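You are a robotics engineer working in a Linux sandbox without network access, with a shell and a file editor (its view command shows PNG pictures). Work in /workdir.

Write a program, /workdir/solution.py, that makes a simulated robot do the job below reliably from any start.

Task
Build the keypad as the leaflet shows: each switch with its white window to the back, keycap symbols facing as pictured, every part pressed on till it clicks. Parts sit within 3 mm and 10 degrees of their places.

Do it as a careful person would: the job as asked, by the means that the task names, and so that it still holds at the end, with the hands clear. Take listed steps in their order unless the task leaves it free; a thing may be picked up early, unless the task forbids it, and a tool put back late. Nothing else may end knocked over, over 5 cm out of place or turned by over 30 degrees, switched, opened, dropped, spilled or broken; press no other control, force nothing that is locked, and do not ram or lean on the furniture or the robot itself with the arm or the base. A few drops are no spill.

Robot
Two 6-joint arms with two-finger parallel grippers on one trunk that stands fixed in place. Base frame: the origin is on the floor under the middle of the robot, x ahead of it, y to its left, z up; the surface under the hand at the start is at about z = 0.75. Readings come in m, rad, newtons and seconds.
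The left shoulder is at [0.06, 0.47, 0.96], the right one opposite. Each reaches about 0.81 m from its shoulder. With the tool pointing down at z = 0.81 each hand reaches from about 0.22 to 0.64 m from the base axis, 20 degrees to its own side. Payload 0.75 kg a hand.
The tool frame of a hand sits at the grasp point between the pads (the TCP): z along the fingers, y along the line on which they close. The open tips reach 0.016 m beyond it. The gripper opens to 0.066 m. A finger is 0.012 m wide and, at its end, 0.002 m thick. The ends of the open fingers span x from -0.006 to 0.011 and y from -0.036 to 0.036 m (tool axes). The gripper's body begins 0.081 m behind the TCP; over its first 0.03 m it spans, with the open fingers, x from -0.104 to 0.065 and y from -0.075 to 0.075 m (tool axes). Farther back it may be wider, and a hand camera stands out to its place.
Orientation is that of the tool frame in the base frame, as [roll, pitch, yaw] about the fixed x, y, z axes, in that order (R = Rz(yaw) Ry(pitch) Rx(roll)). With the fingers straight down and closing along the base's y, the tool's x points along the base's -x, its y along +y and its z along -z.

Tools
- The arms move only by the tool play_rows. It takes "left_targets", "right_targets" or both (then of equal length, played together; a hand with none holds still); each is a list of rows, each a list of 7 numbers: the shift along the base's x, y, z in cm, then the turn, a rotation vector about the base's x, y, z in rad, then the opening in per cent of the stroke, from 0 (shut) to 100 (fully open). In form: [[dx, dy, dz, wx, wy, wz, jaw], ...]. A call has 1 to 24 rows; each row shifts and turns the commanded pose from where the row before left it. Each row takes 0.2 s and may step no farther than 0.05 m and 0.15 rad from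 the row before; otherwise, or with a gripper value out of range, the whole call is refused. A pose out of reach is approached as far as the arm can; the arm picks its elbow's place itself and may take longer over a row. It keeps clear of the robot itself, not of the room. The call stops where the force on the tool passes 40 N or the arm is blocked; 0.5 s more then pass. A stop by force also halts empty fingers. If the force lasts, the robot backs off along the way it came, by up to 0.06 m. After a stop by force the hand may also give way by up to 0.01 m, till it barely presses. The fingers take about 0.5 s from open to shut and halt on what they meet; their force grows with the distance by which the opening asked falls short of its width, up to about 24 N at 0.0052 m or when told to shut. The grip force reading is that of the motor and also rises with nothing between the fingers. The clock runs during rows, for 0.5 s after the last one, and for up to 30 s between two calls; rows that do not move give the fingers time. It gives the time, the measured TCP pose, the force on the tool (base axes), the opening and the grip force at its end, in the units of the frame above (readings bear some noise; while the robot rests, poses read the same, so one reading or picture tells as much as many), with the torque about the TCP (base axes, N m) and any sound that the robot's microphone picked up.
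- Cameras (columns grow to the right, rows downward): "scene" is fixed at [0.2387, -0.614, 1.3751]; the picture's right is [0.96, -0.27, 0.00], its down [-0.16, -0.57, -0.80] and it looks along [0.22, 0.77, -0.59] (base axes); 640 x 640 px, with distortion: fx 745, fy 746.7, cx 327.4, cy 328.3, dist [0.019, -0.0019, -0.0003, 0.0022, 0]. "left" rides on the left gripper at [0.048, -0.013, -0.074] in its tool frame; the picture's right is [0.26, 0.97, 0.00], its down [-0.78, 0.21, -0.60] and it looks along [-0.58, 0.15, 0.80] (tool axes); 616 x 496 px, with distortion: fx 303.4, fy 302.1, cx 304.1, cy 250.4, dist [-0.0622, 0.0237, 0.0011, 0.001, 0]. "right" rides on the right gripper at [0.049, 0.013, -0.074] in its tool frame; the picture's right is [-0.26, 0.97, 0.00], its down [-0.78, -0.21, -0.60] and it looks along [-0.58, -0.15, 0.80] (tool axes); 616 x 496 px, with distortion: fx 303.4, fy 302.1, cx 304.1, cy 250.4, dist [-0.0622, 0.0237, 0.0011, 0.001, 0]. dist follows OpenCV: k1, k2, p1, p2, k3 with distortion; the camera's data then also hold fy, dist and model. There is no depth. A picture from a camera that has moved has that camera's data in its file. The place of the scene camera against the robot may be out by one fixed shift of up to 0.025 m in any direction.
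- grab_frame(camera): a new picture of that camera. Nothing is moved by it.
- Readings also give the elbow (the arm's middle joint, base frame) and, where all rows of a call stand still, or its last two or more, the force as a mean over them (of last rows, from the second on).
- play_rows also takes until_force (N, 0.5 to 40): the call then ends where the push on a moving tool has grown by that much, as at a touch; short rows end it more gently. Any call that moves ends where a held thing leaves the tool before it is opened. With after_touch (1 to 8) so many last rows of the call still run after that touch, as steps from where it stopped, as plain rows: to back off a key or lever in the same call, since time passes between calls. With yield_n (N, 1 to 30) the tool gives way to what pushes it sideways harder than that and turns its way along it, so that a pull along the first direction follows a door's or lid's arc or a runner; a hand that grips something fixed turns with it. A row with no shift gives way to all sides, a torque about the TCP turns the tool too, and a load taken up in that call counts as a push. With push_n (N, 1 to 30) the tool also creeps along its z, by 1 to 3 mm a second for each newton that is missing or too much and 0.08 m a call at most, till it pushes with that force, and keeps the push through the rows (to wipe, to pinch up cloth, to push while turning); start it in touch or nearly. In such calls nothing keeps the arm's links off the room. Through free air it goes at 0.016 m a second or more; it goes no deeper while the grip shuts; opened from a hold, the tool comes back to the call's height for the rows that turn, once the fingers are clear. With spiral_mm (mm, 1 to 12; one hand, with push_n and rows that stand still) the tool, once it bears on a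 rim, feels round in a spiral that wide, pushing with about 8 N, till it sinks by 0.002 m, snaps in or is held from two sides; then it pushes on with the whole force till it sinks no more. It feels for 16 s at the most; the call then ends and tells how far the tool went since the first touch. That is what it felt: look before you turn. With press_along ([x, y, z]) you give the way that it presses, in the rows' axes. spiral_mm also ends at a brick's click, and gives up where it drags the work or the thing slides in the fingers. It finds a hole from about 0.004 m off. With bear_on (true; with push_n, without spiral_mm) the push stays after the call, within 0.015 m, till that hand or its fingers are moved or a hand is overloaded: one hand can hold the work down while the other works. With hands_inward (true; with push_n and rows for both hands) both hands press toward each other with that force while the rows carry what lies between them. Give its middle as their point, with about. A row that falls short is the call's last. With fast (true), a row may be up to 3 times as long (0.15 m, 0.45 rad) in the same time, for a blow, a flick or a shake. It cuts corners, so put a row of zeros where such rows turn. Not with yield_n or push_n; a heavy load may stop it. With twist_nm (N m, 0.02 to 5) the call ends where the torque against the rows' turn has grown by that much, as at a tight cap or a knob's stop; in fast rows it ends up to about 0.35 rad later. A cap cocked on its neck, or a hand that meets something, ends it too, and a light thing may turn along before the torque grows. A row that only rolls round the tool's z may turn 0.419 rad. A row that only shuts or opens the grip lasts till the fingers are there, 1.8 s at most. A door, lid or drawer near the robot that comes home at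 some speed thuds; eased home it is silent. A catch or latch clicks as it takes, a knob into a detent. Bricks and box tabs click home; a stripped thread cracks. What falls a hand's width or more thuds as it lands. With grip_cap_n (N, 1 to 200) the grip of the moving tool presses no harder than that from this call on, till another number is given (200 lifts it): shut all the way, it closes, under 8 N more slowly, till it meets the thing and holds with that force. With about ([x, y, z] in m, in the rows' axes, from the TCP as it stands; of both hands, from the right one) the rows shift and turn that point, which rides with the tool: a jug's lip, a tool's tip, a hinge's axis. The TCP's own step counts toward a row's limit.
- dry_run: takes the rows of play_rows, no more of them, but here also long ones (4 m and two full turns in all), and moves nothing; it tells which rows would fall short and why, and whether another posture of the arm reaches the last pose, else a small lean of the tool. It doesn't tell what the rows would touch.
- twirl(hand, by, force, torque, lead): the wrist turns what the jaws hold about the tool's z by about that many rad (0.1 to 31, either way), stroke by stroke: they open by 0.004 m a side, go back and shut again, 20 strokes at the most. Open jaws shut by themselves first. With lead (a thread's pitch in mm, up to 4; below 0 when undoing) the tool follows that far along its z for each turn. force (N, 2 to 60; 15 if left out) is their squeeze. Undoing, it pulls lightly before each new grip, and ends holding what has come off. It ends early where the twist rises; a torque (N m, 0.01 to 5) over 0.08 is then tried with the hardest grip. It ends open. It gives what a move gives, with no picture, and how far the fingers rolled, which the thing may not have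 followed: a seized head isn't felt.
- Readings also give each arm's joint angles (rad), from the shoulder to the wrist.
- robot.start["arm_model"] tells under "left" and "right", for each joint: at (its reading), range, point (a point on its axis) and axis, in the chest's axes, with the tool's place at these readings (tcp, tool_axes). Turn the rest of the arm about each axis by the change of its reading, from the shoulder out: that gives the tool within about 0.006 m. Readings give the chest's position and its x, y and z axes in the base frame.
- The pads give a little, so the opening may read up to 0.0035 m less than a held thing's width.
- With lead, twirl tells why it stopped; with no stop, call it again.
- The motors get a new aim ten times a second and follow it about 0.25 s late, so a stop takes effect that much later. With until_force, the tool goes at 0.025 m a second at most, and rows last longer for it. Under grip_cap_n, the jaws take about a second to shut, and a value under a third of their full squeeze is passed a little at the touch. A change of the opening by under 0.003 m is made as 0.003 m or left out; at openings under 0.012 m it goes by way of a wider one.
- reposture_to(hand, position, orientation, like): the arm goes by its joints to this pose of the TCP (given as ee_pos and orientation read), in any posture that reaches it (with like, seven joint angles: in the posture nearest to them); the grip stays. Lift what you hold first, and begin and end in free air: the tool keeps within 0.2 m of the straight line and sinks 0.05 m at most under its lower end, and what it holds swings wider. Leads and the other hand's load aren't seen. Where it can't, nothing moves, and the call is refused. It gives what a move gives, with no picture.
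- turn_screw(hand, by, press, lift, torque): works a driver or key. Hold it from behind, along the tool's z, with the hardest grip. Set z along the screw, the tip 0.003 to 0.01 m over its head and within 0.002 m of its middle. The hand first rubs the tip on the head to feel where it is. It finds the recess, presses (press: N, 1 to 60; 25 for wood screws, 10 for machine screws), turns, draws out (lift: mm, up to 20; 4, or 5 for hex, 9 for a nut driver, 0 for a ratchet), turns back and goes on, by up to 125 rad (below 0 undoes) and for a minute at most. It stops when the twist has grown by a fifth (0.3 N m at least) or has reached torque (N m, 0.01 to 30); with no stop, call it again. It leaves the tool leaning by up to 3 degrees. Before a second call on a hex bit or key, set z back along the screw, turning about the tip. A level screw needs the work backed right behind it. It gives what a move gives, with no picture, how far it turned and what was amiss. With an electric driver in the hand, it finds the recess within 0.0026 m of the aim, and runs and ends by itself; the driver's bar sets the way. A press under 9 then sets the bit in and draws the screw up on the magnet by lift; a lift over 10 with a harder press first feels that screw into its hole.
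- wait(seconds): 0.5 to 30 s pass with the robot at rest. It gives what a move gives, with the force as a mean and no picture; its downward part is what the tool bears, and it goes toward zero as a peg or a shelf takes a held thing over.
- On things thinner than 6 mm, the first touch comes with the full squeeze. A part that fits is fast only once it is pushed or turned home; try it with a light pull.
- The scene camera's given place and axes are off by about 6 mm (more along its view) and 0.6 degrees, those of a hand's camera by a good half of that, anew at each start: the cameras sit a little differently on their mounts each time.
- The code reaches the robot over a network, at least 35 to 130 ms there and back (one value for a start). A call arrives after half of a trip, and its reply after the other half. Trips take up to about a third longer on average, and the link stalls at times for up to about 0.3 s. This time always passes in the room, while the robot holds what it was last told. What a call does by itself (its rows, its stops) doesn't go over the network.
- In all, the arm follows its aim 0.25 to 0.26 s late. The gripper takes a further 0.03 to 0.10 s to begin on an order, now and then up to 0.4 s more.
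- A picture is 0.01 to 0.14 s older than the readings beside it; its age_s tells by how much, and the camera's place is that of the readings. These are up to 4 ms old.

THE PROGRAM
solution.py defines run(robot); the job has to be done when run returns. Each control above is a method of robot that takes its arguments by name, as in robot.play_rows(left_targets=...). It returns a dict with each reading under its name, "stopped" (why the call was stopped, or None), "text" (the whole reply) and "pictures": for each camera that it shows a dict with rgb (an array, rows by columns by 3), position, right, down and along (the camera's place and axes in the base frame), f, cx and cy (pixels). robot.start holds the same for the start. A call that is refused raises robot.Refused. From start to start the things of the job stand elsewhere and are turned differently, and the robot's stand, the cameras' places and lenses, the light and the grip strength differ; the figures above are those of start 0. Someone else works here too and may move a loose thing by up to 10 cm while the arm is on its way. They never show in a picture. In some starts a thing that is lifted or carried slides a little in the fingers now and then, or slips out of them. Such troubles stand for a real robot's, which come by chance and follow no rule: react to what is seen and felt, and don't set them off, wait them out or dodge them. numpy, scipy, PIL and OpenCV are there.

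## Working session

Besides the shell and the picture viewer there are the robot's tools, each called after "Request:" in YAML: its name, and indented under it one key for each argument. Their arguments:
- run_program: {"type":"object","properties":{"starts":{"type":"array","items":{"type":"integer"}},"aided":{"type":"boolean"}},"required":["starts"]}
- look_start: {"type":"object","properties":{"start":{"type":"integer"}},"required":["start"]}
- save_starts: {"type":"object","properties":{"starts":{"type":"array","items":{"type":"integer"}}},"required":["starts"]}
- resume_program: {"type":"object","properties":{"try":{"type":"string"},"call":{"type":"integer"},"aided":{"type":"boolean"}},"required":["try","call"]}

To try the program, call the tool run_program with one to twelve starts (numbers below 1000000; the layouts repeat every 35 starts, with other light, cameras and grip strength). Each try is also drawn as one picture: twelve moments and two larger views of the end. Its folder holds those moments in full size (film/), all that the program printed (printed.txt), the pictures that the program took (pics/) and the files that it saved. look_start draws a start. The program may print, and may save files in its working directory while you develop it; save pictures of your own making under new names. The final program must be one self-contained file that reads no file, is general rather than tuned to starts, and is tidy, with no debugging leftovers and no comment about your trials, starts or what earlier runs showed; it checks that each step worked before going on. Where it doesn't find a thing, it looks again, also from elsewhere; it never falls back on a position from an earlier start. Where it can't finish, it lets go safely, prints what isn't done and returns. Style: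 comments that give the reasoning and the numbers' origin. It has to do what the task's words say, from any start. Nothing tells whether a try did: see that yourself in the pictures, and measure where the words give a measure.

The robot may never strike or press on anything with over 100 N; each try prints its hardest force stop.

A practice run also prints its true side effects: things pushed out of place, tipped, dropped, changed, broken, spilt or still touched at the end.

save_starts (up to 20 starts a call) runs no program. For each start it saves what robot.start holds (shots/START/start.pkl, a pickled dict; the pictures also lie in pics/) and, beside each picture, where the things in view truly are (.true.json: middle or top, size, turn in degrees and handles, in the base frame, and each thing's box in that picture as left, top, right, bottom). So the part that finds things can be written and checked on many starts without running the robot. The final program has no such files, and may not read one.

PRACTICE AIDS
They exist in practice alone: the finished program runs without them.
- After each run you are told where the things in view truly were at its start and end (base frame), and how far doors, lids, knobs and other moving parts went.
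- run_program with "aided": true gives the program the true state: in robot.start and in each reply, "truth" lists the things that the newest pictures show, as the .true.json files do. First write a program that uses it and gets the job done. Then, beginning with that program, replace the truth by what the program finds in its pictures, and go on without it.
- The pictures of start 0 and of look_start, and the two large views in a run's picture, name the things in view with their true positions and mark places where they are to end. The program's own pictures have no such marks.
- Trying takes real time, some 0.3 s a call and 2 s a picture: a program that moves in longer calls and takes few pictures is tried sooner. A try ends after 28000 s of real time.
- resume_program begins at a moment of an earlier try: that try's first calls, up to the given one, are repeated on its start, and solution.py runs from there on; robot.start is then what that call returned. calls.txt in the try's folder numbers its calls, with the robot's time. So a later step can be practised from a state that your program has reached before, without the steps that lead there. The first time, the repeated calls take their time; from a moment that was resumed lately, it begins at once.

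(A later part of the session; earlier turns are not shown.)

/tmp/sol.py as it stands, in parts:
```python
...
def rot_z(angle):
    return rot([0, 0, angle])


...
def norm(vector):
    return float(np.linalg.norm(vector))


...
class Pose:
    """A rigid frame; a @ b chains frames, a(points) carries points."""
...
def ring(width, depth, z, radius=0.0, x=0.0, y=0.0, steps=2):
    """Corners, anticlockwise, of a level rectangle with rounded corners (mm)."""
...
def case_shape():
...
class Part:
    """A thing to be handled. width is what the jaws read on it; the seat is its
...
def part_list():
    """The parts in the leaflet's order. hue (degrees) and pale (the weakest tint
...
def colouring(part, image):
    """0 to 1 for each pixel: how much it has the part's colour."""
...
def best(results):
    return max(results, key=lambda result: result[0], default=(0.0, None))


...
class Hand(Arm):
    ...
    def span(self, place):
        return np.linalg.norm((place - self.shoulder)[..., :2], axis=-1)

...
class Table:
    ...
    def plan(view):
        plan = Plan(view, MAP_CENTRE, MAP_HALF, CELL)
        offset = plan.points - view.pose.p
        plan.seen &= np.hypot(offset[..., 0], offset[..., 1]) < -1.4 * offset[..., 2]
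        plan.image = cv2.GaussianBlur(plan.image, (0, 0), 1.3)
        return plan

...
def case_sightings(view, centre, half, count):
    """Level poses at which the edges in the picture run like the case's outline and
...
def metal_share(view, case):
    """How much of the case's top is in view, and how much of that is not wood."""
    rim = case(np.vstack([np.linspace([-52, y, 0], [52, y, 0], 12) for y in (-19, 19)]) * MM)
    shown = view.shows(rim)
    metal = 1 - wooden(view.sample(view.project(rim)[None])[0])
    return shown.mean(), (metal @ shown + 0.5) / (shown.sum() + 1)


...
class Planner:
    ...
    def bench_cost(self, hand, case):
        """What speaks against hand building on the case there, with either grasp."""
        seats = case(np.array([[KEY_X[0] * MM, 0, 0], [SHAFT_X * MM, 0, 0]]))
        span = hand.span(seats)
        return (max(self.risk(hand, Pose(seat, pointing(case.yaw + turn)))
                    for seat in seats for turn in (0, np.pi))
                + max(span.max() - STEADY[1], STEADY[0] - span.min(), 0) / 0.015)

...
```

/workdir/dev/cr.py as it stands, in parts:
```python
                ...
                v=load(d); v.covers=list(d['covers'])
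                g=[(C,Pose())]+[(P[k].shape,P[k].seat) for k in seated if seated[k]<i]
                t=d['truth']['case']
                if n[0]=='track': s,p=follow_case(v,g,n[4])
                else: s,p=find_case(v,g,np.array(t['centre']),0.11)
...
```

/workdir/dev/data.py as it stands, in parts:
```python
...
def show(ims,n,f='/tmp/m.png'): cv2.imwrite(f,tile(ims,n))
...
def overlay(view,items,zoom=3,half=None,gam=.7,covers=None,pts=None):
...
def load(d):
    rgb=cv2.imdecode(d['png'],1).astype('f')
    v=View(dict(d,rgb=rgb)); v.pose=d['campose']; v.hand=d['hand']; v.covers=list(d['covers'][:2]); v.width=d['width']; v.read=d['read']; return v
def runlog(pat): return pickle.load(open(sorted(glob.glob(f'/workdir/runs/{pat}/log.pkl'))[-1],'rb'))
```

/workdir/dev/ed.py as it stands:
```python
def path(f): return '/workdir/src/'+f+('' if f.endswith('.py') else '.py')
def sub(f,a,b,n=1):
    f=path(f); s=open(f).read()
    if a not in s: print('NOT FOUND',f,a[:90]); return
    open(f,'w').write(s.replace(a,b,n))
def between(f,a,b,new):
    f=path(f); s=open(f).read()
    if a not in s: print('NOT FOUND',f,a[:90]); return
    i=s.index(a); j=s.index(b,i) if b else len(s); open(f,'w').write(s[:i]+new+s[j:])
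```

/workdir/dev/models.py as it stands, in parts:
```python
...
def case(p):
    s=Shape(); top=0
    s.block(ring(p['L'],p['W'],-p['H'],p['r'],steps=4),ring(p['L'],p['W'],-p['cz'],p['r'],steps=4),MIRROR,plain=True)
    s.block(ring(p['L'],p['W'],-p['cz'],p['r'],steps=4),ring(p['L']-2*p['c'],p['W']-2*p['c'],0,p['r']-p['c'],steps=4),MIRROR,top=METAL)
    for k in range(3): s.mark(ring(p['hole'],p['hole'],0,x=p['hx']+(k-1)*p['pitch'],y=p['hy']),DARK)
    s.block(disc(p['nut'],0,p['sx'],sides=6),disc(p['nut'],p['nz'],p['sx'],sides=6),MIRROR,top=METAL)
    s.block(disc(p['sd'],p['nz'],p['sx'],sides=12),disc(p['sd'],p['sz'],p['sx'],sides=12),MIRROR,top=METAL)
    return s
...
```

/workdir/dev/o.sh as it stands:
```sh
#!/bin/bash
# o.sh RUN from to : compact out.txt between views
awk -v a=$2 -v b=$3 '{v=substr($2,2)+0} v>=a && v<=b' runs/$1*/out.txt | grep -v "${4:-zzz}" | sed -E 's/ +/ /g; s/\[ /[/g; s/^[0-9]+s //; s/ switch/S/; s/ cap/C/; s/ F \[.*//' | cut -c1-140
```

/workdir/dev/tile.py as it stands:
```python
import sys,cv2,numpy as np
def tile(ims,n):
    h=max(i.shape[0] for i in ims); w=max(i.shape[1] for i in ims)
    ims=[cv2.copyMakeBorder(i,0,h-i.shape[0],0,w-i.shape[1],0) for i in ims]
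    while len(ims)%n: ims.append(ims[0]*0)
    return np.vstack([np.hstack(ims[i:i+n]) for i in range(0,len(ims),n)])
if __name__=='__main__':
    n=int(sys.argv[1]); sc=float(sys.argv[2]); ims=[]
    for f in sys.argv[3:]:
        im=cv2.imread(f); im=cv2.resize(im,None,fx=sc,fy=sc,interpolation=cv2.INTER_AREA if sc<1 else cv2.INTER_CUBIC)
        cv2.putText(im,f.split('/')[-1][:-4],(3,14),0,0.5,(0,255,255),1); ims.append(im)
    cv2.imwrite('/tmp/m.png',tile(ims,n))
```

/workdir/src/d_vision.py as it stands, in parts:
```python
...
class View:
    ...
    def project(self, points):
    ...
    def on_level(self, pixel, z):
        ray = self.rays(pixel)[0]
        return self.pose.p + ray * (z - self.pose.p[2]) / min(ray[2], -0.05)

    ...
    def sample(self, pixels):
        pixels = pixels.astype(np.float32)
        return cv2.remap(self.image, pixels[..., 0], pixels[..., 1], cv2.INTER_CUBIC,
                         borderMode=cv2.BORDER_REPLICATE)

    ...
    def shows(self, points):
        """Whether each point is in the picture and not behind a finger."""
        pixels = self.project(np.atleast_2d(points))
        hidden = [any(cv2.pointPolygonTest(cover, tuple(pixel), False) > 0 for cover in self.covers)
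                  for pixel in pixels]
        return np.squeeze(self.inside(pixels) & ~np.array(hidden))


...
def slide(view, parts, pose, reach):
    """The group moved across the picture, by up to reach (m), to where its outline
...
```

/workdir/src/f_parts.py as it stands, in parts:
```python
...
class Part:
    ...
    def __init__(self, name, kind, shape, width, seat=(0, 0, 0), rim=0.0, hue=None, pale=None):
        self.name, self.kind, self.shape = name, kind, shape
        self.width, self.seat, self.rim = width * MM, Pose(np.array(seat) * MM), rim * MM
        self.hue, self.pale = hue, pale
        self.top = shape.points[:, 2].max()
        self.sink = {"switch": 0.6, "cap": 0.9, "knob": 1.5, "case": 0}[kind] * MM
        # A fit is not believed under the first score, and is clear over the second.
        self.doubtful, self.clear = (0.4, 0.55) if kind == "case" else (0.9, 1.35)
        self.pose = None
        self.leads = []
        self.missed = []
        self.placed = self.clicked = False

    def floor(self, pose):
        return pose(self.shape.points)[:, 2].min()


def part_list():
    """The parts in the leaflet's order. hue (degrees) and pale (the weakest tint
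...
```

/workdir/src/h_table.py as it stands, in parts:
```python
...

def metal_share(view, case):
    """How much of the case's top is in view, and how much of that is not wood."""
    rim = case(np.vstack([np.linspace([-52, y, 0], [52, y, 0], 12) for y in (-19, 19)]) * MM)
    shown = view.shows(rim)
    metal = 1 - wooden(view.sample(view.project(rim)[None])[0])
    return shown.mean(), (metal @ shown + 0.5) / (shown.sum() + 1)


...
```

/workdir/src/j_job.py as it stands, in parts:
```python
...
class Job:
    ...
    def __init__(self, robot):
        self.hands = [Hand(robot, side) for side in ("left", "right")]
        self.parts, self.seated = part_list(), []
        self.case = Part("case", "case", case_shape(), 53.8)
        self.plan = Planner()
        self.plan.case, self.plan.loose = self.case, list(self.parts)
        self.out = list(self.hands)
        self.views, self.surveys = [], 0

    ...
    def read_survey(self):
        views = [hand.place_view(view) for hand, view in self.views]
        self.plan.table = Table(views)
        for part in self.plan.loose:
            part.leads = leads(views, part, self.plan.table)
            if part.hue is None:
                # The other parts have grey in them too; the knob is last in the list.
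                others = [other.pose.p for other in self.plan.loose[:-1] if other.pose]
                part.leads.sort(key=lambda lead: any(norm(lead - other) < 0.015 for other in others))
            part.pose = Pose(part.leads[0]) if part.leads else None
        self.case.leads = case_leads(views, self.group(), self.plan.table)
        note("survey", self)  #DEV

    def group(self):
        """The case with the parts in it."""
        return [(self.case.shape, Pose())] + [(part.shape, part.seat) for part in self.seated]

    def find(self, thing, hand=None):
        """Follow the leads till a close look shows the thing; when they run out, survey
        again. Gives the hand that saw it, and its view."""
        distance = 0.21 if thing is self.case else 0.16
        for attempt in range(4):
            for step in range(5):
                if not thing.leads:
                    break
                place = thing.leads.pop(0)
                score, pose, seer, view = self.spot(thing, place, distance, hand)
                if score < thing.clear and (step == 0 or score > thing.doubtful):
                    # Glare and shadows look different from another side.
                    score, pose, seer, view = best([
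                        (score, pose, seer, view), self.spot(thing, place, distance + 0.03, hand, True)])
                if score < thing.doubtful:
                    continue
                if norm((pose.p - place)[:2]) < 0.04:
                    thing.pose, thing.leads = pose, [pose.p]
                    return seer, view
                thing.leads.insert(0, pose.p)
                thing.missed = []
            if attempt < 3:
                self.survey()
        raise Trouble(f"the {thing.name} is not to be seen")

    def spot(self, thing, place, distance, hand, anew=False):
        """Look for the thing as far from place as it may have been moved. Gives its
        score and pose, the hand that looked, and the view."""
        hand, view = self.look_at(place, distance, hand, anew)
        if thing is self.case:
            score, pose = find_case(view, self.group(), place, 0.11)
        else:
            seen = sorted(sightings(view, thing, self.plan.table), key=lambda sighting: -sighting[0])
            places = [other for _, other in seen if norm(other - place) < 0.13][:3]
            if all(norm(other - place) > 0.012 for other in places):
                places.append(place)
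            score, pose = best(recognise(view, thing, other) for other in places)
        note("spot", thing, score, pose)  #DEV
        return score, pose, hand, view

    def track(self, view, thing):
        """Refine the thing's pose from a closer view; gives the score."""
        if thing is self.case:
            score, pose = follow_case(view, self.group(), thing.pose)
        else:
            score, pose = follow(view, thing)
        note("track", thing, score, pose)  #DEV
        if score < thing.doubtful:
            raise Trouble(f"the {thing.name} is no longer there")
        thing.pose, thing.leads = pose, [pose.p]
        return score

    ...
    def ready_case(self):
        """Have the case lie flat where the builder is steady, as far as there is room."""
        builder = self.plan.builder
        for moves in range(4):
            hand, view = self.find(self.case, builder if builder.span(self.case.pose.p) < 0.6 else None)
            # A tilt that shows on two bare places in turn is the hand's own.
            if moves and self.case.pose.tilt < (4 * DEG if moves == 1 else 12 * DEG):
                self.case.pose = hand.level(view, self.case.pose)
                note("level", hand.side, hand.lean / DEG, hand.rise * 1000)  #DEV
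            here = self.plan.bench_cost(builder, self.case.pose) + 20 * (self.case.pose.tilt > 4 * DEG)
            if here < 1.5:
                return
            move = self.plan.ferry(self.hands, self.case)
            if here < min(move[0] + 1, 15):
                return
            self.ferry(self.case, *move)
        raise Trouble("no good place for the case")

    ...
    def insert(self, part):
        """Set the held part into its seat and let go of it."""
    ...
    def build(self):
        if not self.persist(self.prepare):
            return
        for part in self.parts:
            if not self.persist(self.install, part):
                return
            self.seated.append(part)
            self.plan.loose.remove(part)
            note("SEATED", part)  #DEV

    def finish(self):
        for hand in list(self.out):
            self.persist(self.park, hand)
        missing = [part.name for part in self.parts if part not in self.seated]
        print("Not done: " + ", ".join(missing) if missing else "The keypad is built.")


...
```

```bash
cd /workdir && python - <<'EOF'
import sys; sys.path.insert(0,'/workdir/dev')
from ed import *
between('h_table','def find_case(','def case_leads','''def fit_case(view, group, start, shift, turn, reaches):
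    """The score and pose of the case. Its top and bottom edges lie close together in a
    picture and are easily swapped, so it is also tried with the tilt held at first."""
    free = fit(view, group, start, [shift] * 3 + [turn] * 3, None, reaches)
    held, _ = fit(view, group, start, [shift] * 2 + [shift / 3, 0.1 * DEG, 0.1 * DEG, turn], None,
                  reaches[:-2])
    held = fit(view, group, held, [shift] * 3 + [2 * DEG] * 3, None, reaches[-3:])
    pose, edges = held if held[1] > free[1] - 0.02 else free
    return edges, pose


def find_case(view, group, centre, half):
    """The score and pose of the case, with the parts in it, within half of centre.
    A rack has edges much like it, but is of wood."""
    results = []
    for start in case_sightings(view, centre, half + 0.065, 4):
        edges, pose = fit_case(view, group, start, 0.015, 4 * DEG, (6, 4, 3, 2, 1.2, 0.8))
        shown, metal = metal_share(view, pose)
        results.append((edges * min(1, 0.4 + shown) * min(1, 0.4 + metal), pose))
    return best(results)


def follow_case(view, group, last):
    """The score and pose of the case, within some millimetres of where it was."""
    start = last if last.tilt > 4 * DEG else Pose(last.p, rot_z(last.yaw))
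    edges, pose = best(fit_case(view, group, pose, 5 * MM, 2 * DEG, (4, 3, 2, 1.2, 0.8))
                       for pose in (start, slide(view, group, start, 13 * MM)))
    return edges * min(1, 0.5 + metal_share(view, pose)[1]), pose


''')
EOF
time python dev/cr.py '031_*' '030_*'; python dev/ov.py 031_start58 2 160 81 86
```

```text
031_start47 84 [6.0, 0.0, 0.53, 0.53, 4.61, 4.55, -3.17, -3.12]
031_start47 85 [6.0, 0.0, 0.55, 0.55, 4.04, 3.62, -2.19, -0.87]
031_start47 86 [6.0, 1.0, 0.4, 0.33, 1.59, 2.9, 1.7, 0.48]
031_start58 45 [2.0, 1.0, 0.44, 0.44, 0.76, 0.79, -0.46, -0.46]
031_start58 62 [3.0, 1.0, 0.47, 0.48, 0.54, 0.55, -0.46, -0.46]
031_start58 73 [5.0, 0.0, 0.65, 0.52, 0.59, 4.5, -1.23, -3.73]
031_start58 81 [6.0, 0.0, 0.42, 0.48, 6.9, 1.56, -2.19, -2.09]
0 spot 8 score [0.72 0.72] tilt [1.75 0.06] z sd [1.52 0.08]
0 track 14 score [0.68 0.68] tilt [0.95 0.94] z sd [1.25 1.3 ]
1 spot 3 score [0.69 0.69] tilt [0.81 0.78] z sd [0.36 0.34]
1 track 10 score [0.65 0.65] tilt [0.86 0.5 ] z sd [0.31 0.24]
2 spot 3 score [0.67 0.67] tilt [0.59 0.54] z sd [0.29 0.29]
2 track 12 score [0.61 0.6 ] tilt [0.6  0.61] z sd [0.43 0.43]
3 spot 2 score [0.68 0.68] tilt [0.92 0.84] z sd [0.12 0.12]
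3 track 8 score [0.58 0.59] tilt [1.   1.03] z sd [0.28 0.28]
4 spot 2 score [0.69 0.7 ] tilt [0.4 0.4] z sd [0.11 0.1 ]
4 track 8 score [0.65 0.65] tilt [0.58 0.59] z sd [0.21 0.21]
5 spot 3 score [0.7  0.66] tilt [0.66 1.98] z sd [0.72 1.9 ]
5 track 8 score [0.64 0.65] tilt [0.8  0.81] z sd [0.32 0.33]
6 spot 6 score [0.54 0.55] tilt [3.72 2.38] z sd [1.27 1.3 ]
6 track 10 score [0.59 0.59] tilt [1.01 0.89] z sd [0.86 0.66]
real	0m33.975s
user	0m34.531s
sys	0m0.080s
```

```bash
cd /workdir && cat > /tmp/t.py <<'EOF'
import sys,re; sys.path.insert(0,'/workdir/dev')
from data import *
from j_job import *
P=part_list(); C=case_shape(); ims=[]
for run,i,k in [('031_start47',84,6),('031_start47',85,6),('031_start58',73,5),('031_start47',86,6)]:
    d=runlog(run)[i]; v=load(d); t=d['truth']['case']
    g=[(C,Pose())]+[(p.shape,p.seat) for p in P[:k]]
    s,p=find_case(v,g,np.array(t['centre']),0.11)
    print(s,p.p*1000,p.tilt/DEG,[ (np.round(q.p*1000),round(q.yaw/DEG)) for q in case_sightings(v,np.array(t['centre']),.175,4)],t['centre'],t['yaw'])
    ims.append(overlay(v,[(a,p@b) for a,b in g],zoom=3,half=125))
show(ims,2)
EOF
python /tmp/t.py
```

```text
0.5347002341686302 [331.6 199.9 768.9] 4.546470873779351 [(array([340., 209., 772.]), -135), (array([365., 236., 772.]), 45), (array([334., 201., 772.]), 45), (array([326., 195., 772.]), -135)] [0.33, 0.199, 0.767] -133.0
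0.5512913679461339 [328.2 199.2 771.1] 3.624321461441258 [(array([326., 197., 772.]), -135), (array([338., 210., 772.]), -135), (array([352., 224., 772.]), 45), (array([338., 209., 772.]), 45)] [0.33, 0.199, 0.767] -133.0
0.5175726685839919 [272.8  27.5 768.3] 4.4997807529718346 [(array([274.,  30., 772.]), -90), (array([274.,  70., 772.]), 90), (array([274.,  51., 772.]), -90), (array([274.,  22., 772.]), 90)] [0.27, 0.019, 0.767] -89.0
0.4722634807190079 [355.6 224.1 774.2] 1.2900581984065767 [(array([328., 194., 772.]), -135), (array([341., 209., 772.]), -135), (array([338., 204., 772.]), 45), (array([355., 221., 772.]), 45)] [0.33, 0.199, 0.767] -133.0
```

View /tmp/m.png

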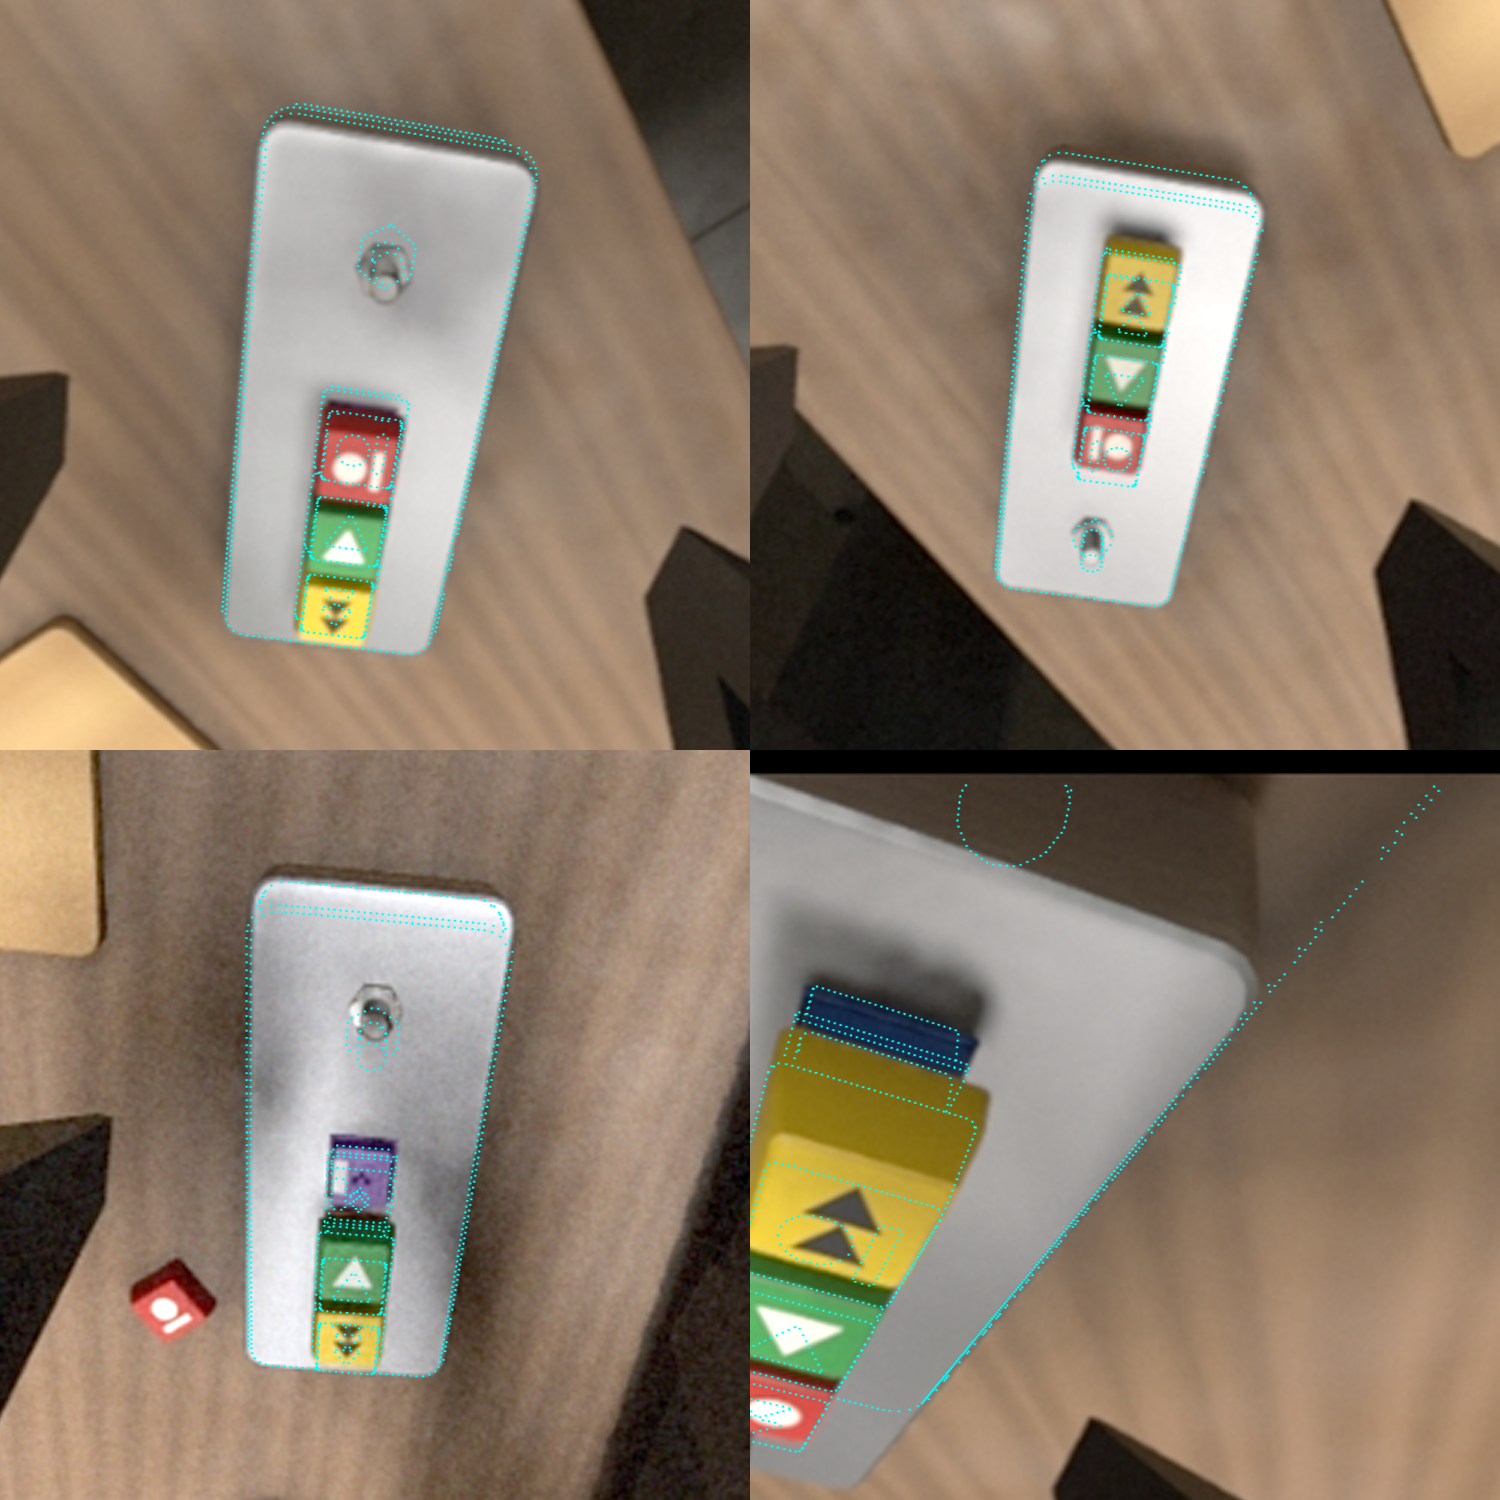

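```bash
cd /workdir && python - <<'EOF'
import sys; sys.path.insert(0,'/workdir/dev')
from ed import *
between('h_table','def metal_share(','','''def case_score(view, case, pose, edges):
    """The share of its edges, marked down where the top shows wood (a rack has edges much
    like the case) or the parts in it lack their colours (it looks alike end for end)."""
    def mean(measure, points):
        points = pose(points)
        shown = view.shows(points)
        return (measure(view.sample(view.project(points)[None])[0]) @ shown + 0.5) / (shown.sum() + 1)

    rim = np.vstack([np.linspace([-52, y, 0], [52, y, 0], 12) for y in (-19, 19)]) * MM
    topmost = {part.seat.p[0]: part for part in case.fitted}.values()
    colours = [mean(lambda image: colouring(part, image), part.seat(ring(11, 11, 4.9) * MM))
               for part in topmost]
    return (edges * min(1, 1.4 - mean(wooden, rim)) * min(1, 0.7 + view.shows(pose(rim)).mean())
            * min(1, 0.5 + np.mean(colours or 1)))


def fit_case(view, case, starts, shift, turn, reaches):
    group = case.group()
    fits = [fit(view, group, start, [shift] * 3 + [turn] * 3, None, reaches) for start in starts]
    return best((case_score(view, case, pose, edges), pose) for pose, edges in fits)


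def shunt_case(view, case, pose, shifts):
    """The best of level fits shifted lengthwise (mm); the row of keys has so many
    crosswise edges that a fit easily catches on the wrong ones."""
    level = Pose(view.on_level(view.project(pose.p), TABLE + CASE_HEIGHT), rot_z(pose.yaw))
    return fit_case(view, case, [level @ Pose([shift * MM, 0, 0]) for shift in shifts],
                    3 * MM, 1.5 * DEG, (2.5, 1.5, 1, 0.8))


def find_case(view, case, centre, half):
    """The score and pose of the case, with the parts in it, within half of centre."""
    starts = case_sightings(view, centre, half + 0.065, 4)
    result = fit_case(view, case, starts, 0.015, 4 * DEG, (6, 4, 3, 2, 1.2, 0.8))
    if not case.fitted:
        return result
    starts += [start @ Pose(R=rot_z(np.pi)) for start in starts[:2]] + [case.pose]
    result = best([result, fit_case(view, case, starts[4:], 0.015, 4 * DEG, (6, 4, 3, 2, 1.2, 0.8))])
    return best([result, shunt_case(view, case, result[1], range(-18, 19, 3))])


def follow_case(view, case):
    """The score and pose of the case, within some millimetres of where it was."""
    start = case.pose if case.pose.tilt > 4 * DEG else Pose(case.pose.p, rot_z(case.pose.yaw))
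    result = fit_case(view, case, [start, slide(view, case.group(), start, 13 * MM)],
                      5 * MM, 2 * DEG, (4, 3, 2, 1.2, 0.8))
    if result[0] > 0.62:
        return result
    return best([result, shunt_case(view, case, result[1], (-6, -4, -2, 0, 2, 4, 6))])


def case_leads(views, case, table):
    found = [find_case(view, case, view.on_level(view.centre - [0, 110], TABLE), 0.17)
             for view in views]
    chosen = []
    case_leads.last = found  #DEV
    for _, pose in sorted(found, key=lambda result: -result[0]):
        if table.at(table.top, pose.p) and all(norm(pose.p - other) > 0.04 for other in chosen):
            chosen.append(np.r_[pose.p[:2], TABLE + CASE_HEIGHT])
    return chosen[:3]
''')
sub('f_parts','''        self.placed = self.clicked = False
''','''        self.placed = self.clicked = False
        self.fitted = []

    def group(self):
        """Its shape with those of the parts fitted to it, in its own frame."""
        return [(self.shape, Pose())] + [(part.shape, part.seat) for part in self.fitted]
''')
between('j_job','    def group(self):','    def find(self','')
sub('j_job','case_leads(views, self.group(), self.plan.table)','case_leads(views, self.case, self.plan.table)')
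sub('j_job','find_case(view, self.group(), place, 0.11)','find_case(view, thing, place, 0.11)')
sub('j_job','follow_case(view, self.group(), thing.pose)','follow_case(view, thing)')
sub('j_job','self.parts, self.seated = part_list(), []','self.parts = part_list()')
sub('j_job','self.seated.append(part)','self.case.fitted.append(part)')
sub('j_job','if part not in self.seated]','if part not in self.case.fitted]')
s=open('/workdir/dev/cr.py').read()
s=s.replace("g=[(C,Pose())]+[(P[k].shape,P[k].seat) for k in seated if seated[k]<i]","c=Part('case','case',C,53.8); c.fitted=[P[k] for k in seated if seated[k]<i]; g=c.group(); c.pose=n[4] if n[0]=='track' else Pose([.1,.1,.772])")
s=s.replace("follow_case(v,g,n[4])","follow_case(v,c)").replace("find_case(v,g,","find_case(v,c,")
open('/workdir/dev/cr.py','w').write(s)
EOF
grep -n "seated\|group" src/j_job.py dev/smoke.py dev/reg.py | head; time python dev/cr.py '031_*' '030_*' '029_*'
```

```text
src/j_job.py:369:        """The fingertips' pose that high over the seated part, closing from front to back."""
031_start58 45 [2.0, 1.0, 0.44, 0.44, 0.76, 0.77, -0.46, -0.44]
031_start58 62 [3.0, 1.0, 0.47, 0.48, 0.54, 0.54, -0.46, -0.45]
0 spot 16 score [0.71 0.71] tilt [2.01 0.16] z sd [2.43 0.38]
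0 track 14 score [0.68 0.68] tilt [0.95 0.91] z sd [1.25 1.3 ]
1 spot 3 score [0.69 0.69] tilt [0.81 0.79] z sd [0.36 0.35]
1 track 10 score [0.65 0.65] tilt [0.86 0.68] z sd [0.31 0.31]
2 spot 3 score [0.67 0.67] tilt [0.59 0.6 ] z sd [0.29 0.29]
2 track 12 score [0.61 0.61] tilt [0.6  0.61] z sd [0.43 0.42]
3 spot 2 score [0.68 0.68] tilt [0.92 0.88] z sd [0.12 0.11]
3 track 8 score [0.58 0.59] tilt [1.   1.01] z sd [0.28 0.28]
4 spot 2 score [0.69 0.7 ] tilt [0.4  0.41] z sd [0.11 0.1 ]
4 track 8 score [0.65 0.65] tilt [0.58 0.59] z sd [0.21 0.21]
5 spot 3 score [0.7 0.7] tilt [0.66 0.67] z sd [0.72 0.74]
5 track 8 score [0.64 0.65] tilt [0.8 0.8] z sd [0.32 0.33]
6 spot 6 score [0.54 0.7 ] tilt [3.72 0.57] z sd [1.27 0.49]
6 track 10 score [0.59 0.64] tilt [1.01 0.69] z sd [0.86 0.93]
real	0m41.298s
user	0m41.758s
sys	0m0.162s
```

```bash
cd /workdir && python - <<'EOF'
import sys; sys.path.insert(0,'/workdir/dev')
from ed import *
sub('j_job','''            here = self.plan.bench_cost(builder, self.case.pose) + 20 * (self.case.pose.tilt > 4 * DEG)
            if here < 1.5:
                return
''','''            # Where it has already been built on, it lies flat.
            settled = self.case.fitted and norm((self.case.pose.p - before.p)[:2]) < 0.015
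            propped = self.case.pose.tilt > 4 * DEG and not settled
            here = self.plan.bench_cost(builder, self.case.pose) + 20 * propped
            if here < 1.5:
                return
''')
sub('j_job','''        builder = self.plan.builder
        for moves in range(4):
            hand, view = self.find(self.case, builder if builder.span(self.case.pose.p) < 0.6 else None)
''','''        builder, before = self.plan.builder, self.case.pose
        for moves in range(4):
            near = builder.span(self.case.pose.p) < 0.6
            hand, view = self.find(self.case, builder if near else None)
''')
EOF
cat dev/smoke.py; time python dev/smoke.py 027_start47
```

```text
"""smoke.py RUN: the planner on a logged survey, with true poses."""
import sys,time; sys.path.insert(0,'/workdir/dev')
from data import *
from j_job import *
def setup(pat):
    L=runlog(pat)
    class R: start=pickle.load(open('/workdir/shots/0/start.pkl','rb'))
    j=Job(R); V=[]
    for d in L[:8]:
        v=load(d); v.image*=[e['gains'] for e in L if e['side']==d['side']][-1]/d['gains']; V.append(v)
    j.plan.table=Table(V); T=L[9]['truth']
    for p in j.parts+[j.case]: t=T[p.name]; p.pose=Pose(np.array(t['centre'])+[0,0,.005*(p is j.case)],rot_z(t['yaw']*DEG))
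    j.plan.builder=j.hands[0]; return j,V
def yl(R): return f"y{np.arctan2(-R[0,1],R[1,1])/DEG:.0f}/l{np.arcsin(-R[2,0])/DEG:.0f}"
if __name__=='__main__':
    j,V=setup(sys.argv[1]); pl=j.plan; j.parts[4].pose.R=rot_x(np.pi); t=time.time()
    for p in (j.case,j.parts[0],j.parts[4],j.parts[6]):
        m=pl.ferry(j.hands,p); print(p.name,round(m[0],1),m[1].side,yl(m[2]),m[3]*1000,yl(m[4]),p is j.case or pl.final_grasp(p) is not None,[leads(V,p,pl.table)[0]*1000] if p is not j.case else '')
    c,pose=pl.vantage(j.hands[0],j.parts[0].pose.p,.16,True); pl.way(j.hands[0],pose); print('ok %.1fs'%(time.time()-t))
    t=pl.table; im=np.zeros(t.top.shape+(3,),'uint8'); im[...,0]=np.clip(t.around*900,0,255); im[t.top]=(40,40,200); im[t.bare]=(90,160,90); cv2.imwrite('/tmp/m.png',im[70:400][::-1,::-1])
case 0.9 left y-54/l-0 [300.  80. 750.] y-75/l-0 True 
blue switch 0.1 left y-82/l-0 [310.  50. 750.] y-60/l-0 True [array([472.7, 326.1, 762. ])]
green cap 8.5 left y-180/l-35 [290. 120. 750.] y-120/l50 False [array([491.2, 148.1, 762. ])]
knob 0.2 left y120/l-15 [310.  50. 750.] y-60/l-15 False [array([473. , 325.9, 762. ])]
ok 2.4s
real	0m3.784s
user	0m3.703s
sys	0m0.267s
```

Request:
run_program:
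  starts: [70,55,59,71]
  aided: true

```text
start 70: the program ran to its end; ended at 1028 s after 686 calls; force stops 4, the hardest at 40 N; side effects: none; picture: runs/032_start70/film.png
truly, at the start (base frame, m): keypad case middle [0.423, 0.095, 0.767], turned -49.0 degrees; blue key switch middle [0.516, 0.027, 0.759], turned -1.0 degrees; orange key switch middle [0.544, 0.165, 0.759], turned -64.0 degrees; purple key switch middle [0.41, 0.323, 0.759], turned 172.0 degrees; yellow keycap middle [0.615, -0.129, 0.755], turned 49.0 degrees; green keycap middle [0.439, 0.238, 0.755], turned 171.0 degrees; red keycap middle [0.304, -0.143, 0.755], turned 27.0 degrees; volume knob middle [0.529, 0.219, 0.767], turned 104.0 degrees; fuse middle [0.507, -0.253, 0.77], turned -90.0 degrees; fuse cap middle [0.507, -0.305, 0.78], turned -90.0 degrees; keycap rack middle [0.499, -0.07, 0.755], turned -90.0 degrees; preamp valve middle [0.577, -0.253, 0.789], turned -90.0 degrees; pilot lamp lens middle [0.507, -0.357, 0.778], turned -90.0 degrees; preamp valve middle [0.577, -0.305, 0.789], turned -90.0 degrees; valve rack middle [0.577, -0.305, 0.76], turned -90.0 degrees; preamp valve middle [0.577, -0.357, 0.789], turned -90.0 degrees
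truly, at the end (base frame, m): keypad case middle [0.361, 0.122, 0.767], turned 171.0 degrees; blue key switch middle [0.398, 0.117, 0.773], turned 171.0 degrees; orange key switch middle [0.379, 0.119, 0.773], turned 171.0 degrees; purple key switch middle [0.361, 0.122, 0.773], turned 171.0 degrees; yellow keycap middle [0.398, 0.117, 0.784], turned 171.0 degrees; green keycap middle [0.379, 0.119, 0.784], turned 171.0 degrees; red keycap middle [0.361, 0.122, 0.784], turned 172.0 degrees; volume knob middle [0.325, 0.128, 0.782], turned 97.0 degrees; amplifier chassis middle [0.567, -0.59, 0.815], turned -90.0 degrees; pedalboard middle [0.57, 0.72, 0.797], turned -90.0 degrees; valve rack middle [0.577, -0.305, 0.76], turned -90.0 degrees; power valve middle [0.649, -0.357, 0.8], turned -90.0 degrees; switch rack middle [0.535, 0.237, 0.755], turned -109.0 degrees
Setback: stopped in row 13 (left hand): the held thing left the tool; the commanded pose is now the measured one
Setback: stopped in row 1 (left hand): the force on the tool passed its limit at 40 N (the readings are from after the stop); the commanded pose is now the measured one
Setback: stopped in row 12 (left hand): the held thing left the tool; the commanded pose is now the measured one
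Setback: stopped in row 4 (left hand): the force on the tool passed its limit at 40 N (the readings are from after the stop); the commanded pose is now the measured one
Setback: stopped in row 4 (left hand): the force on the tool passed its limit at 40 N (the readings are from after the stop); the commanded pose is now the measured one
Setback: stopped in row 4 (left hand): the force on the tool passed its limit at 40 N (the readings are from after the stop); the commanded pose is now the measured one
The keypad is built.

start 55: the program ran to its end; ended at 1103 s after 753 calls; force stops 0; side effects: none; picture: runs/032_start55/film.png
truly, at the start (base frame, m): keypad case middle [0.499, -0.175, 0.767], turned -8.0 degrees; blue key switch middle [0.495, 0.041, 0.759], turned 76.0 degrees; orange key switch middle [0.366, 0.331, 0.759], turned 138.0 degrees; purple key switch middle [0.406, 0.059, 0.759], turned 172.0 degrees; yellow keycap middle [0.487, -0.059, 0.764], turned 130.0 degrees; green keycap middle [0.363, 0.065, 0.755], turned 39.0 degrees; red keycap middle [0.435, 0.112, 0.755], turned 151.0 degrees; volume knob middle [0.201, 0.064, 0.758], turned 49.0 degrees; switch rack middle [0.399, 0.25, 0.755], turned -90.0 degrees; keycap rack middle [0.421, -0.058, 0.755], turned -87.0 degrees; fuse middle [0.407, -0.253, 0.77], turned -90.0 degrees; leaflet middle [0.641, 0.135, 0.883], turned -90.0 degrees; preamp valve middle [0.477, -0.253, 0.789], turned -90.0 degrees; fuse cap middle [0.407, -0.305, 0.78], turned -90.0 degrees; preamp valve middle [0.477, -0.305, 0.789], turned -90.0 degrees; pilot lamp lens middle [0.407, -0.357, 0.778], turned -90.0 degrees
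truly, at the end (base frame, m): keypad case middle [0.301, 0.072, 0.767], turned 89.0 degrees; purple key switch middle [0.301, 0.073, 0.773], turned 89.0 degrees; yellow keycap middle [0.301, 0.035, 0.784], turned 89.0 degrees; green keycap middle [0.301, 0.054, 0.784], turned 89.0 degrees; red keycap middle [0.301, 0.073, 0.784], turned 89.0 degrees; volume knob middle [0.302, 0.108, 0.782], turned -171.0 degrees; amplifier chassis middle [0.467, -0.59, 0.815], turned -90.0 degrees; pilot lamp lens middle [0.407, -0.357, 0.778], turned -90.0 degrees; preamp valve middle [0.477, -0.357, 0.789], turned -90.0 degrees; fuse cap middle [0.407, -0.305, 0.78], turned -90.0 degrees; preamp valve middle [0.477, -0.305, 0.789], turned -90.0 degrees; pedalboard middle [0.47, 0.72, 0.797], turned -90.0 degrees; power valve middle [0.549, -0.357, 0.8], turned -90.0 degrees; fuse middle [0.407, -0.253, 0.77], turned -90.0 degrees; valve rack middle [0.477, -0.305, 0.76], turned -90.0 degrees; switch rack middle [0.399, 0.25, 0.755], turned -90.0 degrees
Setback: the case is not to be seen
Setback: the blue switch is no longer there
Setback: the orange switch has slid up between the fingers
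Setback: the orange switch is no longer there
Setback: the orange switch has turned in the fingers
Setback: the knob is not to be seen
Setback: the knob is no longer there
The keypad is built.

start 59: the program ran to its end; ended at 447 s after 304 calls; force stops 0; side effects: none; picture: runs/032_start59/film.png
truly, at the start (base frame, m): keypad case middle [0.483, -0.071, 0.767], turned 80.0 degrees; blue key switch middle [0.54, -0.204, 0.759], turned 59.0 degrees; orange key switch middle [0.514, 0.032, 0.759], turned -38.0 degrees; purple key switch middle [0.323, -0.043, 0.759], turned -65.0 degrees; yellow keycap middle [0.346, 0.005, 0.755], turned 127.0 degrees; green keycap middle [0.491, -0.221, 0.764], turned 103.0 degrees; red keycap middle [0.402, 0.12, 0.764], turned 118.0 degrees; volume knob middle [0.38, -0.076, 0.758], turned -91.0 degrees; keycap rack middle [0.429, -0.241, 0.755], turned -85.0 degrees; fuse middle [0.457, -0.403, 0.77], turned -90.0 degrees; switch rack middle [0.448, 0.128, 0.755], turned -107.0 degrees; fuse cap middle [0.457, -0.455, 0.78], turned -90.0 degrees; power valve middle [0.599, -0.403, 0.8], turned -90.0 degrees; yellow power lead middle [0.283, 0.397, 0.752]; leaflet middle [0.712, -0.095, 0.883], turned -89.0 degrees; valve rack middle [0.527, -0.455, 0.76], turned -90.0 degrees
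truly, at the end (base frame, m): keypad case middle [0.3, -0.111, 0.767], turned 152.0 degrees; blue key switch middle [0.334, -0.128, 0.773], turned 152.0 degrees; orange key switch middle [0.317, -0.119, 0.773], turned 152.0 degrees; yellow keycap middle [0.334, -0.128, 0.784], turned 152.0 degrees; green keycap middle [0.317, -0.119, 0.784], turned 152.0 degrees; red keycap middle [0.3, -0.11, 0.784], turned 151.0 degrees; volume knob middle [0.269, -0.094, 0.782], turned -176.0 degrees; yellow power lead middle [0.283, 0.397, 0.752]; pilot lamp lens middle [0.457, -0.507, 0.778], turned -90.0 degrees; fuse cap middle [0.457, -0.455, 0.78], turned -90.0 degrees; red patch lead middle [0.385, 0.397, 0.754]; fuse middle [0.457, -0.403, 0.77], turned -90.0 degrees; pedalboard middle [0.52, 0.57, 0.797], turned -90.0 degrees; preamp valve middle [0.527, -0.507, 0.789], turned -90.0 degrees; preamp valve middle [0.527, -0.455, 0.789], turned -90.0 degrees; preamp valve middle [0.527, -0.403, 0.789], turned -90.0 degrees
The keypad is built.

start 71: the program ran to its end; ended at 548 s after 374 calls; force stops 0; side effects: none; picture: runs/032_start71/film.png
truly, at the start (base frame, m): keypad case middle [0.427, 0.09, 0.767], turned -56.0 degrees; blue key switch middle [0.315, 0.241, 0.759], turned 41.0 degrees; orange key switch middle [0.311, 0.006, 0.759], turned 63.0 degrees; purple key switch middle [0.318, 0.354, 0.759], turned 168.0 degrees; yellow keycap middle [0.549, -0.025, 0.755], turned -25.0 degrees; green keycap middle [0.508, 0.235, 0.76], turned -83.0 degrees; red keycap middle [0.467, -0.149, 0.755], turned -68.0 degrees; volume knob middle [0.36, 0.244, 0.767], turned 172.0 degrees; keycap rack middle [0.449, -0.07, 0.755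], turned -90.0 degrees; switch rack middle [0.429, 0.241, 0.755], turned -105.0 degrees; fuse middle [0.457, -0.253, 0.77], turned -90.0 degrees; preamp valve middle [0.527, -0.253, 0.789], turned -90.0 degrees; fuse cap middle [0.457, -0.305, 0.78], turned -90.0 degrees; preamp valve middle [0.527, -0.305, 0.789], turned -90.0 degrees; pilot lamp lens middle [0.457, -0.357, 0.778], turned -90.0 degrees; power valve middle [0.599, -0.253, 0.8], turned -90.0 degrees
truly, at the end (base frame, m): keypad case middle [0.303, 0.117, 0.767], turned -89.0 degrees; yellow keycap middle [0.302, 0.155, 0.784], turned -91.0 degrees; green keycap middle [0.302, 0.136, 0.784], turned -89.0 degrees; red keycap middle [0.303, 0.117, 0.784], turned -89.0 degrees; volume knob middle [0.303, 0.081, 0.782], turned 107.0 degrees; yellow power lead middle [0.283, 0.547, 0.752]; red patch lead middle [0.385, 0.547, 0.754]; jack plug middle [0.355, 0.639, 0.757], turned 0.0 degrees; jack plug middle [0.415, 0.639, 0.757], turned 0.0 degrees; pilot lamp lens middle [0.457, -0.357, 0.778], turned -90.0 degrees; amplifier chassis middle [0.517, -0.59, 0.815], turned -90.0 degrees; fuse cap middle [0.457, -0.305, 0.78], turned -90.0 degrees; preamp valve middle [0.527, -0.357, 0.789], turned -90.0 degrees; pedalboard middle [0.52, 0.72, 0.797], turned -90.0 degrees; preamp valve middle [0.527, -0.305, 0.789], turned -90.0 degrees; fuse middle [0.457, -0.253, 0.77], turned -90.0 degrees
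Setback: the purple switch has turned in the fingers
Setback: stopped in row 15 (left hand): the held thing left the tool; the commanded pose is now the measured one
The keypad is built.
```

```bash
cd /workdir; grep -E "SETBACK|SEATED|ferry|builder|level|set down|survey" runs/032_start70/out.txt | sed -E 's/ +/ /g; s/\[ /[/g; s/ \(the readings.*//; s/; the commanded.*//' | cut -c1-150
```

```text
30s v7 survey leaflet 0.690 blueS:7 orangeS:6,385 purpleS:8 yellowC:6,16 greenC:7 redC:8 knob:414,185,160 case:6,274,198
39s v8 level right [2.1 1.5 0. ] 1.68
51s v9 level left [-2.9 -1.5 0. ] 2.05
51s v9 survey leaflet 0.674 blueS:12 orangeS:10,395 purpleS:6 yellowC:10 greenC:7 redC:5 knob:423,204,153 case:6,249,188
51s v9 builder [2.8 4.5]
59s v10 ferry case 0.5 left y-50/l-0 -> [510. 380. 750.] y15/l-0
80s v12 set down case [1.1 -0.4 1.4] [2. -1.9 1.9] 2.47
85s v13 level left [-0.6 -0.9 0. ] -0.04
90s v14 ferry blue switch 0.4 left y178/l-27 -> [380. 260. 750.] y-30/l-27
114s v16 set down blue switch [0.4 -0.5 1. ] [1.5 -1.3 2.7] 0.97
161s v27 SEATED blue switch TRUE [0.7 0.3 1. ] y0 T0
205s v36 SEATED orange switch TRUE [0.3 0.2 1. ] y0 T0
246s v45 SEATED purple switch TRUE [-0.1 0. 1. ] y0 T0
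260s v47 ferry yellow cap 3.8 right y-11/l35 -> [440. 130. 750.] y60/l42
276s v49 set down yellow cap [1.1 1.3 2. ] [-6.3 -8.3 8.6] 4.96
328s v56 SEATED yellow cap TRUE [-0.5 0.3 12. ] y0 T0
334s v58 ferry green cap 8.1 left y169/l-35 -> [410. 320. 750.] y60/l50
356s v60 set down green cap [1.6 -0.4 4.5] [-6.3 3.8 13.5] 94.13
362s v61 ferry green cap 1.0 left y59/l-35 -> [320. 190. 750.] y90/l50
379s v63 set down green cap [-0.9 -0.9 3.2] [-8. 11. 10.3] 18.6
403s v66 SETBACK stopped in row 13 (left hand): the held thing left the tool
411s v68 ferry green cap 8.1 left y-114/l-35 -> [420. 170. 750.] y30/l50
423s v70 SETBACK stopped in row 1 (left hand): the force on the tool passed its limit at 40 N
433s v72 ferry green cap 9.2 left y-26/l-35 -> [410. 180. 750.] y-90/l50
451s v74 set down green cap [-1.7 0.8 -2.1] [-7.8 3.6 6.9] 94.97
457s v75 ferry green cap 1.6 left y-90/l-35 -> [300. 40. 750.] y-150/l50
474s v77 set down green cap [1.8 1.6 1.5] [-7. 9.5 8.4] 16.77
508s v84 SEATED green cap TRUE [0. -0.5 12. ] y0 T0
518s v86 ferry red cap 0.4 left y-64/l27 -> [420. 280. 750.] y-60/l27
534s v88 SETBACK stopped in row 12 (left hand): the held thing left the tool
556s v92 ferry red cap 8.1 left y92/l-35 -> [400. 220. 750.] y30/l50
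574s v94 set down red cap [-1. -0.9 2.1] [-5.2 5. 9.9] 94.82
581s v95 ferry red cap 1.0 left y29/l-35 -> [350. 110. 750.] y-150/l50
601s v97 set down red cap [-0.7 -0.3 -0.7] [-9.8 7.3 6.7] 17.62
640s v104 SEATED red cap TRUE [-0.1 0. 12. ] y1 T0
693s v117 survey leaflet 0.681 knob:9,389,173 case:4,544
780s v128 SETBACK stopped in row 4 (left hand): the force on the tool passed its limit at 40 N
790s v129 set down knob [-0.9 0.5 1.3] [-5. 4.6 12.2] 0.29
797s v130 ferry case 0.5 left y-161/l-0 -> [380. 110. 750.] y-0/l-0
823s v132 set down case [-0.8 1.5 4.6] [0.9 -0.2 8.5] 1.09
829s v133 level left [-0.7 -0.6 0. ] 0.9
913s v145 SETBACK stopped in row 4 (left hand): the force on the tool passed its limit at 40 N
923s v146 set down knob [0.4 -1.3 3. ] [-1.2 -1.5 13.9] 2.8
971s v157 SETBACK stopped in row 4 (left hand): the force on the tool passed its limit at 40 N
981s v158 set down knob [1.1 -1.1 1.5] [0.2 -1.3 11.5] 2.08
1023s v166 SEATED knob TRUE [0.5 -0.3 10. ] y-74 T0
```

```bash
cd /workdir && grep -E "SETBACK|SEATED|ferry|builder|level|survey" runs/032_start55/out.txt | sed -E 's/ +/ /g; s/\[ /[/g; s/ \(the readings.*//; s/; the commanded.*//' | cut -c1-170; bash dev/o.sh 032_start55 0 32 survey
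```

```text
30s v7 survey leaflet 0.556 blueS:18 orangeS:14,216 purpleS:16 yellowC:21 greenC:14 redC:17 knob:293,196 case:455
71s v17 survey leaflet 0.554 blueS:15 orangeS:14,213 purpleS:18 yellowC:26 greenC:16 redC:17 knob:213,291 case:
102s v25 survey leaflet 0.556 blueS:19 orangeS:15,212 purpleS:17 yellowC:22 greenC:14 redC:18 knob:21,293,206 case:471
140s v35 survey leaflet 0.554 blueS:19 orangeS:15,215 purpleS:16 yellowC:14 greenC:15 redC:15 knob:293,200 case:461
160s v37 SETBACK the case is not to be seen
192s v45 survey leaflet 0.554 blueS:15 orangeS:14,213 purpleS:19 yellowC:26 greenC:16 redC:17 knob:291,209 case:192
207s v48 level left [-0. -1.9 0. ] 0.03
220s v49 level right [-1.8 2.2 0. ] 0.05
220s v49 survey leaflet 0.560 blueS:11 orangeS:12,224 purpleS:4 yellowC:5 greenC:10 redC:6 knob:304,213 case:173
220s v49 builder [10.6 12.1]
228s v50 ferry case 9.0 right y171/l-0 -> [300. 80. 750.] y-90/l-0
269s v53 level left [-3.1 -0.6 0. ] 2.96
273s v54 ferry blue switch 4.0 left y167/l-15 -> [420. 390. 750.] y-30/l-15
281s v55 SETBACK the blue switch is no longer there
302s v59 ferry blue switch 3.0 left y50/l27 -> [380. 160. 750.] y-120/l42
386s v70 SEATED blue switch TRUE [0. 0.3 1. ] y0 T0
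452s v81 SETBACK the orange switch has slid up between the fingers
473s v85 SETBACK the orange switch is no longer there
500s v91 SETBACK the orange switch has turned in the fingers
562s v102 SEATED orange switch TRUE [0. -0.3 1. ] y0 T0
624s v113 SEATED purple switch TRUE [0.9 0. 1. ] y0 T0
631s v115 ferry yellow cap 2.3 left y-49/l35 -> [390. 140. 750.] y-0/l35
704s v125 SEATED yellow cap TRUE [0. -0.3 12. ] y0 T0
740s v133 SEATED green cap TRUE [-0. 0. 12.] y1 T0
784s v141 SEATED red cap TRUE [-0.1 0. 12. ] y0 T0
833s v154 survey leaflet 0.546 knob:517 case:5
875s v164 survey leaflet 0.558 knob:115 case:6
925s v174 survey leaflet 0.561 knob:534 case:3
939s v176 SETBACK the knob is not to be seen
984s v185 survey leaflet 0.570 knob: case:5
1019s v193 survey leaflet 0.570 knob:7 case:4
1033s v194 ferry knob 0.8 left y176/l35 -> [400. 130. 750.] y-0/l35
1036s v195 SETBACK the knob is no longer there
1048s v197 ferry knob 2.8 left y159/l35 -> [430. 140. 750.] y-0/l35
1098s v206 SEATED knob TRUE [0. -0.4 10. ] y100 T0
v3 calibrated left 0.99 [99.9 99.3 100.6] [1.2 1.6 1.3 1.2] 2
v7 calibrated right 0.98 [98.3 100.5 101.8] [0.6 0.8 0.8 0.6] 1
v8 spot case 0.16 [392.3 267.4 775.6] y180 T3 ERR [-106.7 442.4 3.6] y-172 T0
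v9 spot case 0.2 [355.6 233.4 792.3] y-91 T10 ERR [-143.4 408.4 20.3] y-83 T0
v26 spot case 0.2 [375.2 254.5 788.1] y-1 T1 ERR [-123.8 429.5 16.1] y7 T0
v27 spot case 0.16 [388. 269.1 777.8] y-0 T5 ERR [-111. 444.1 5.8] y8 T0
```

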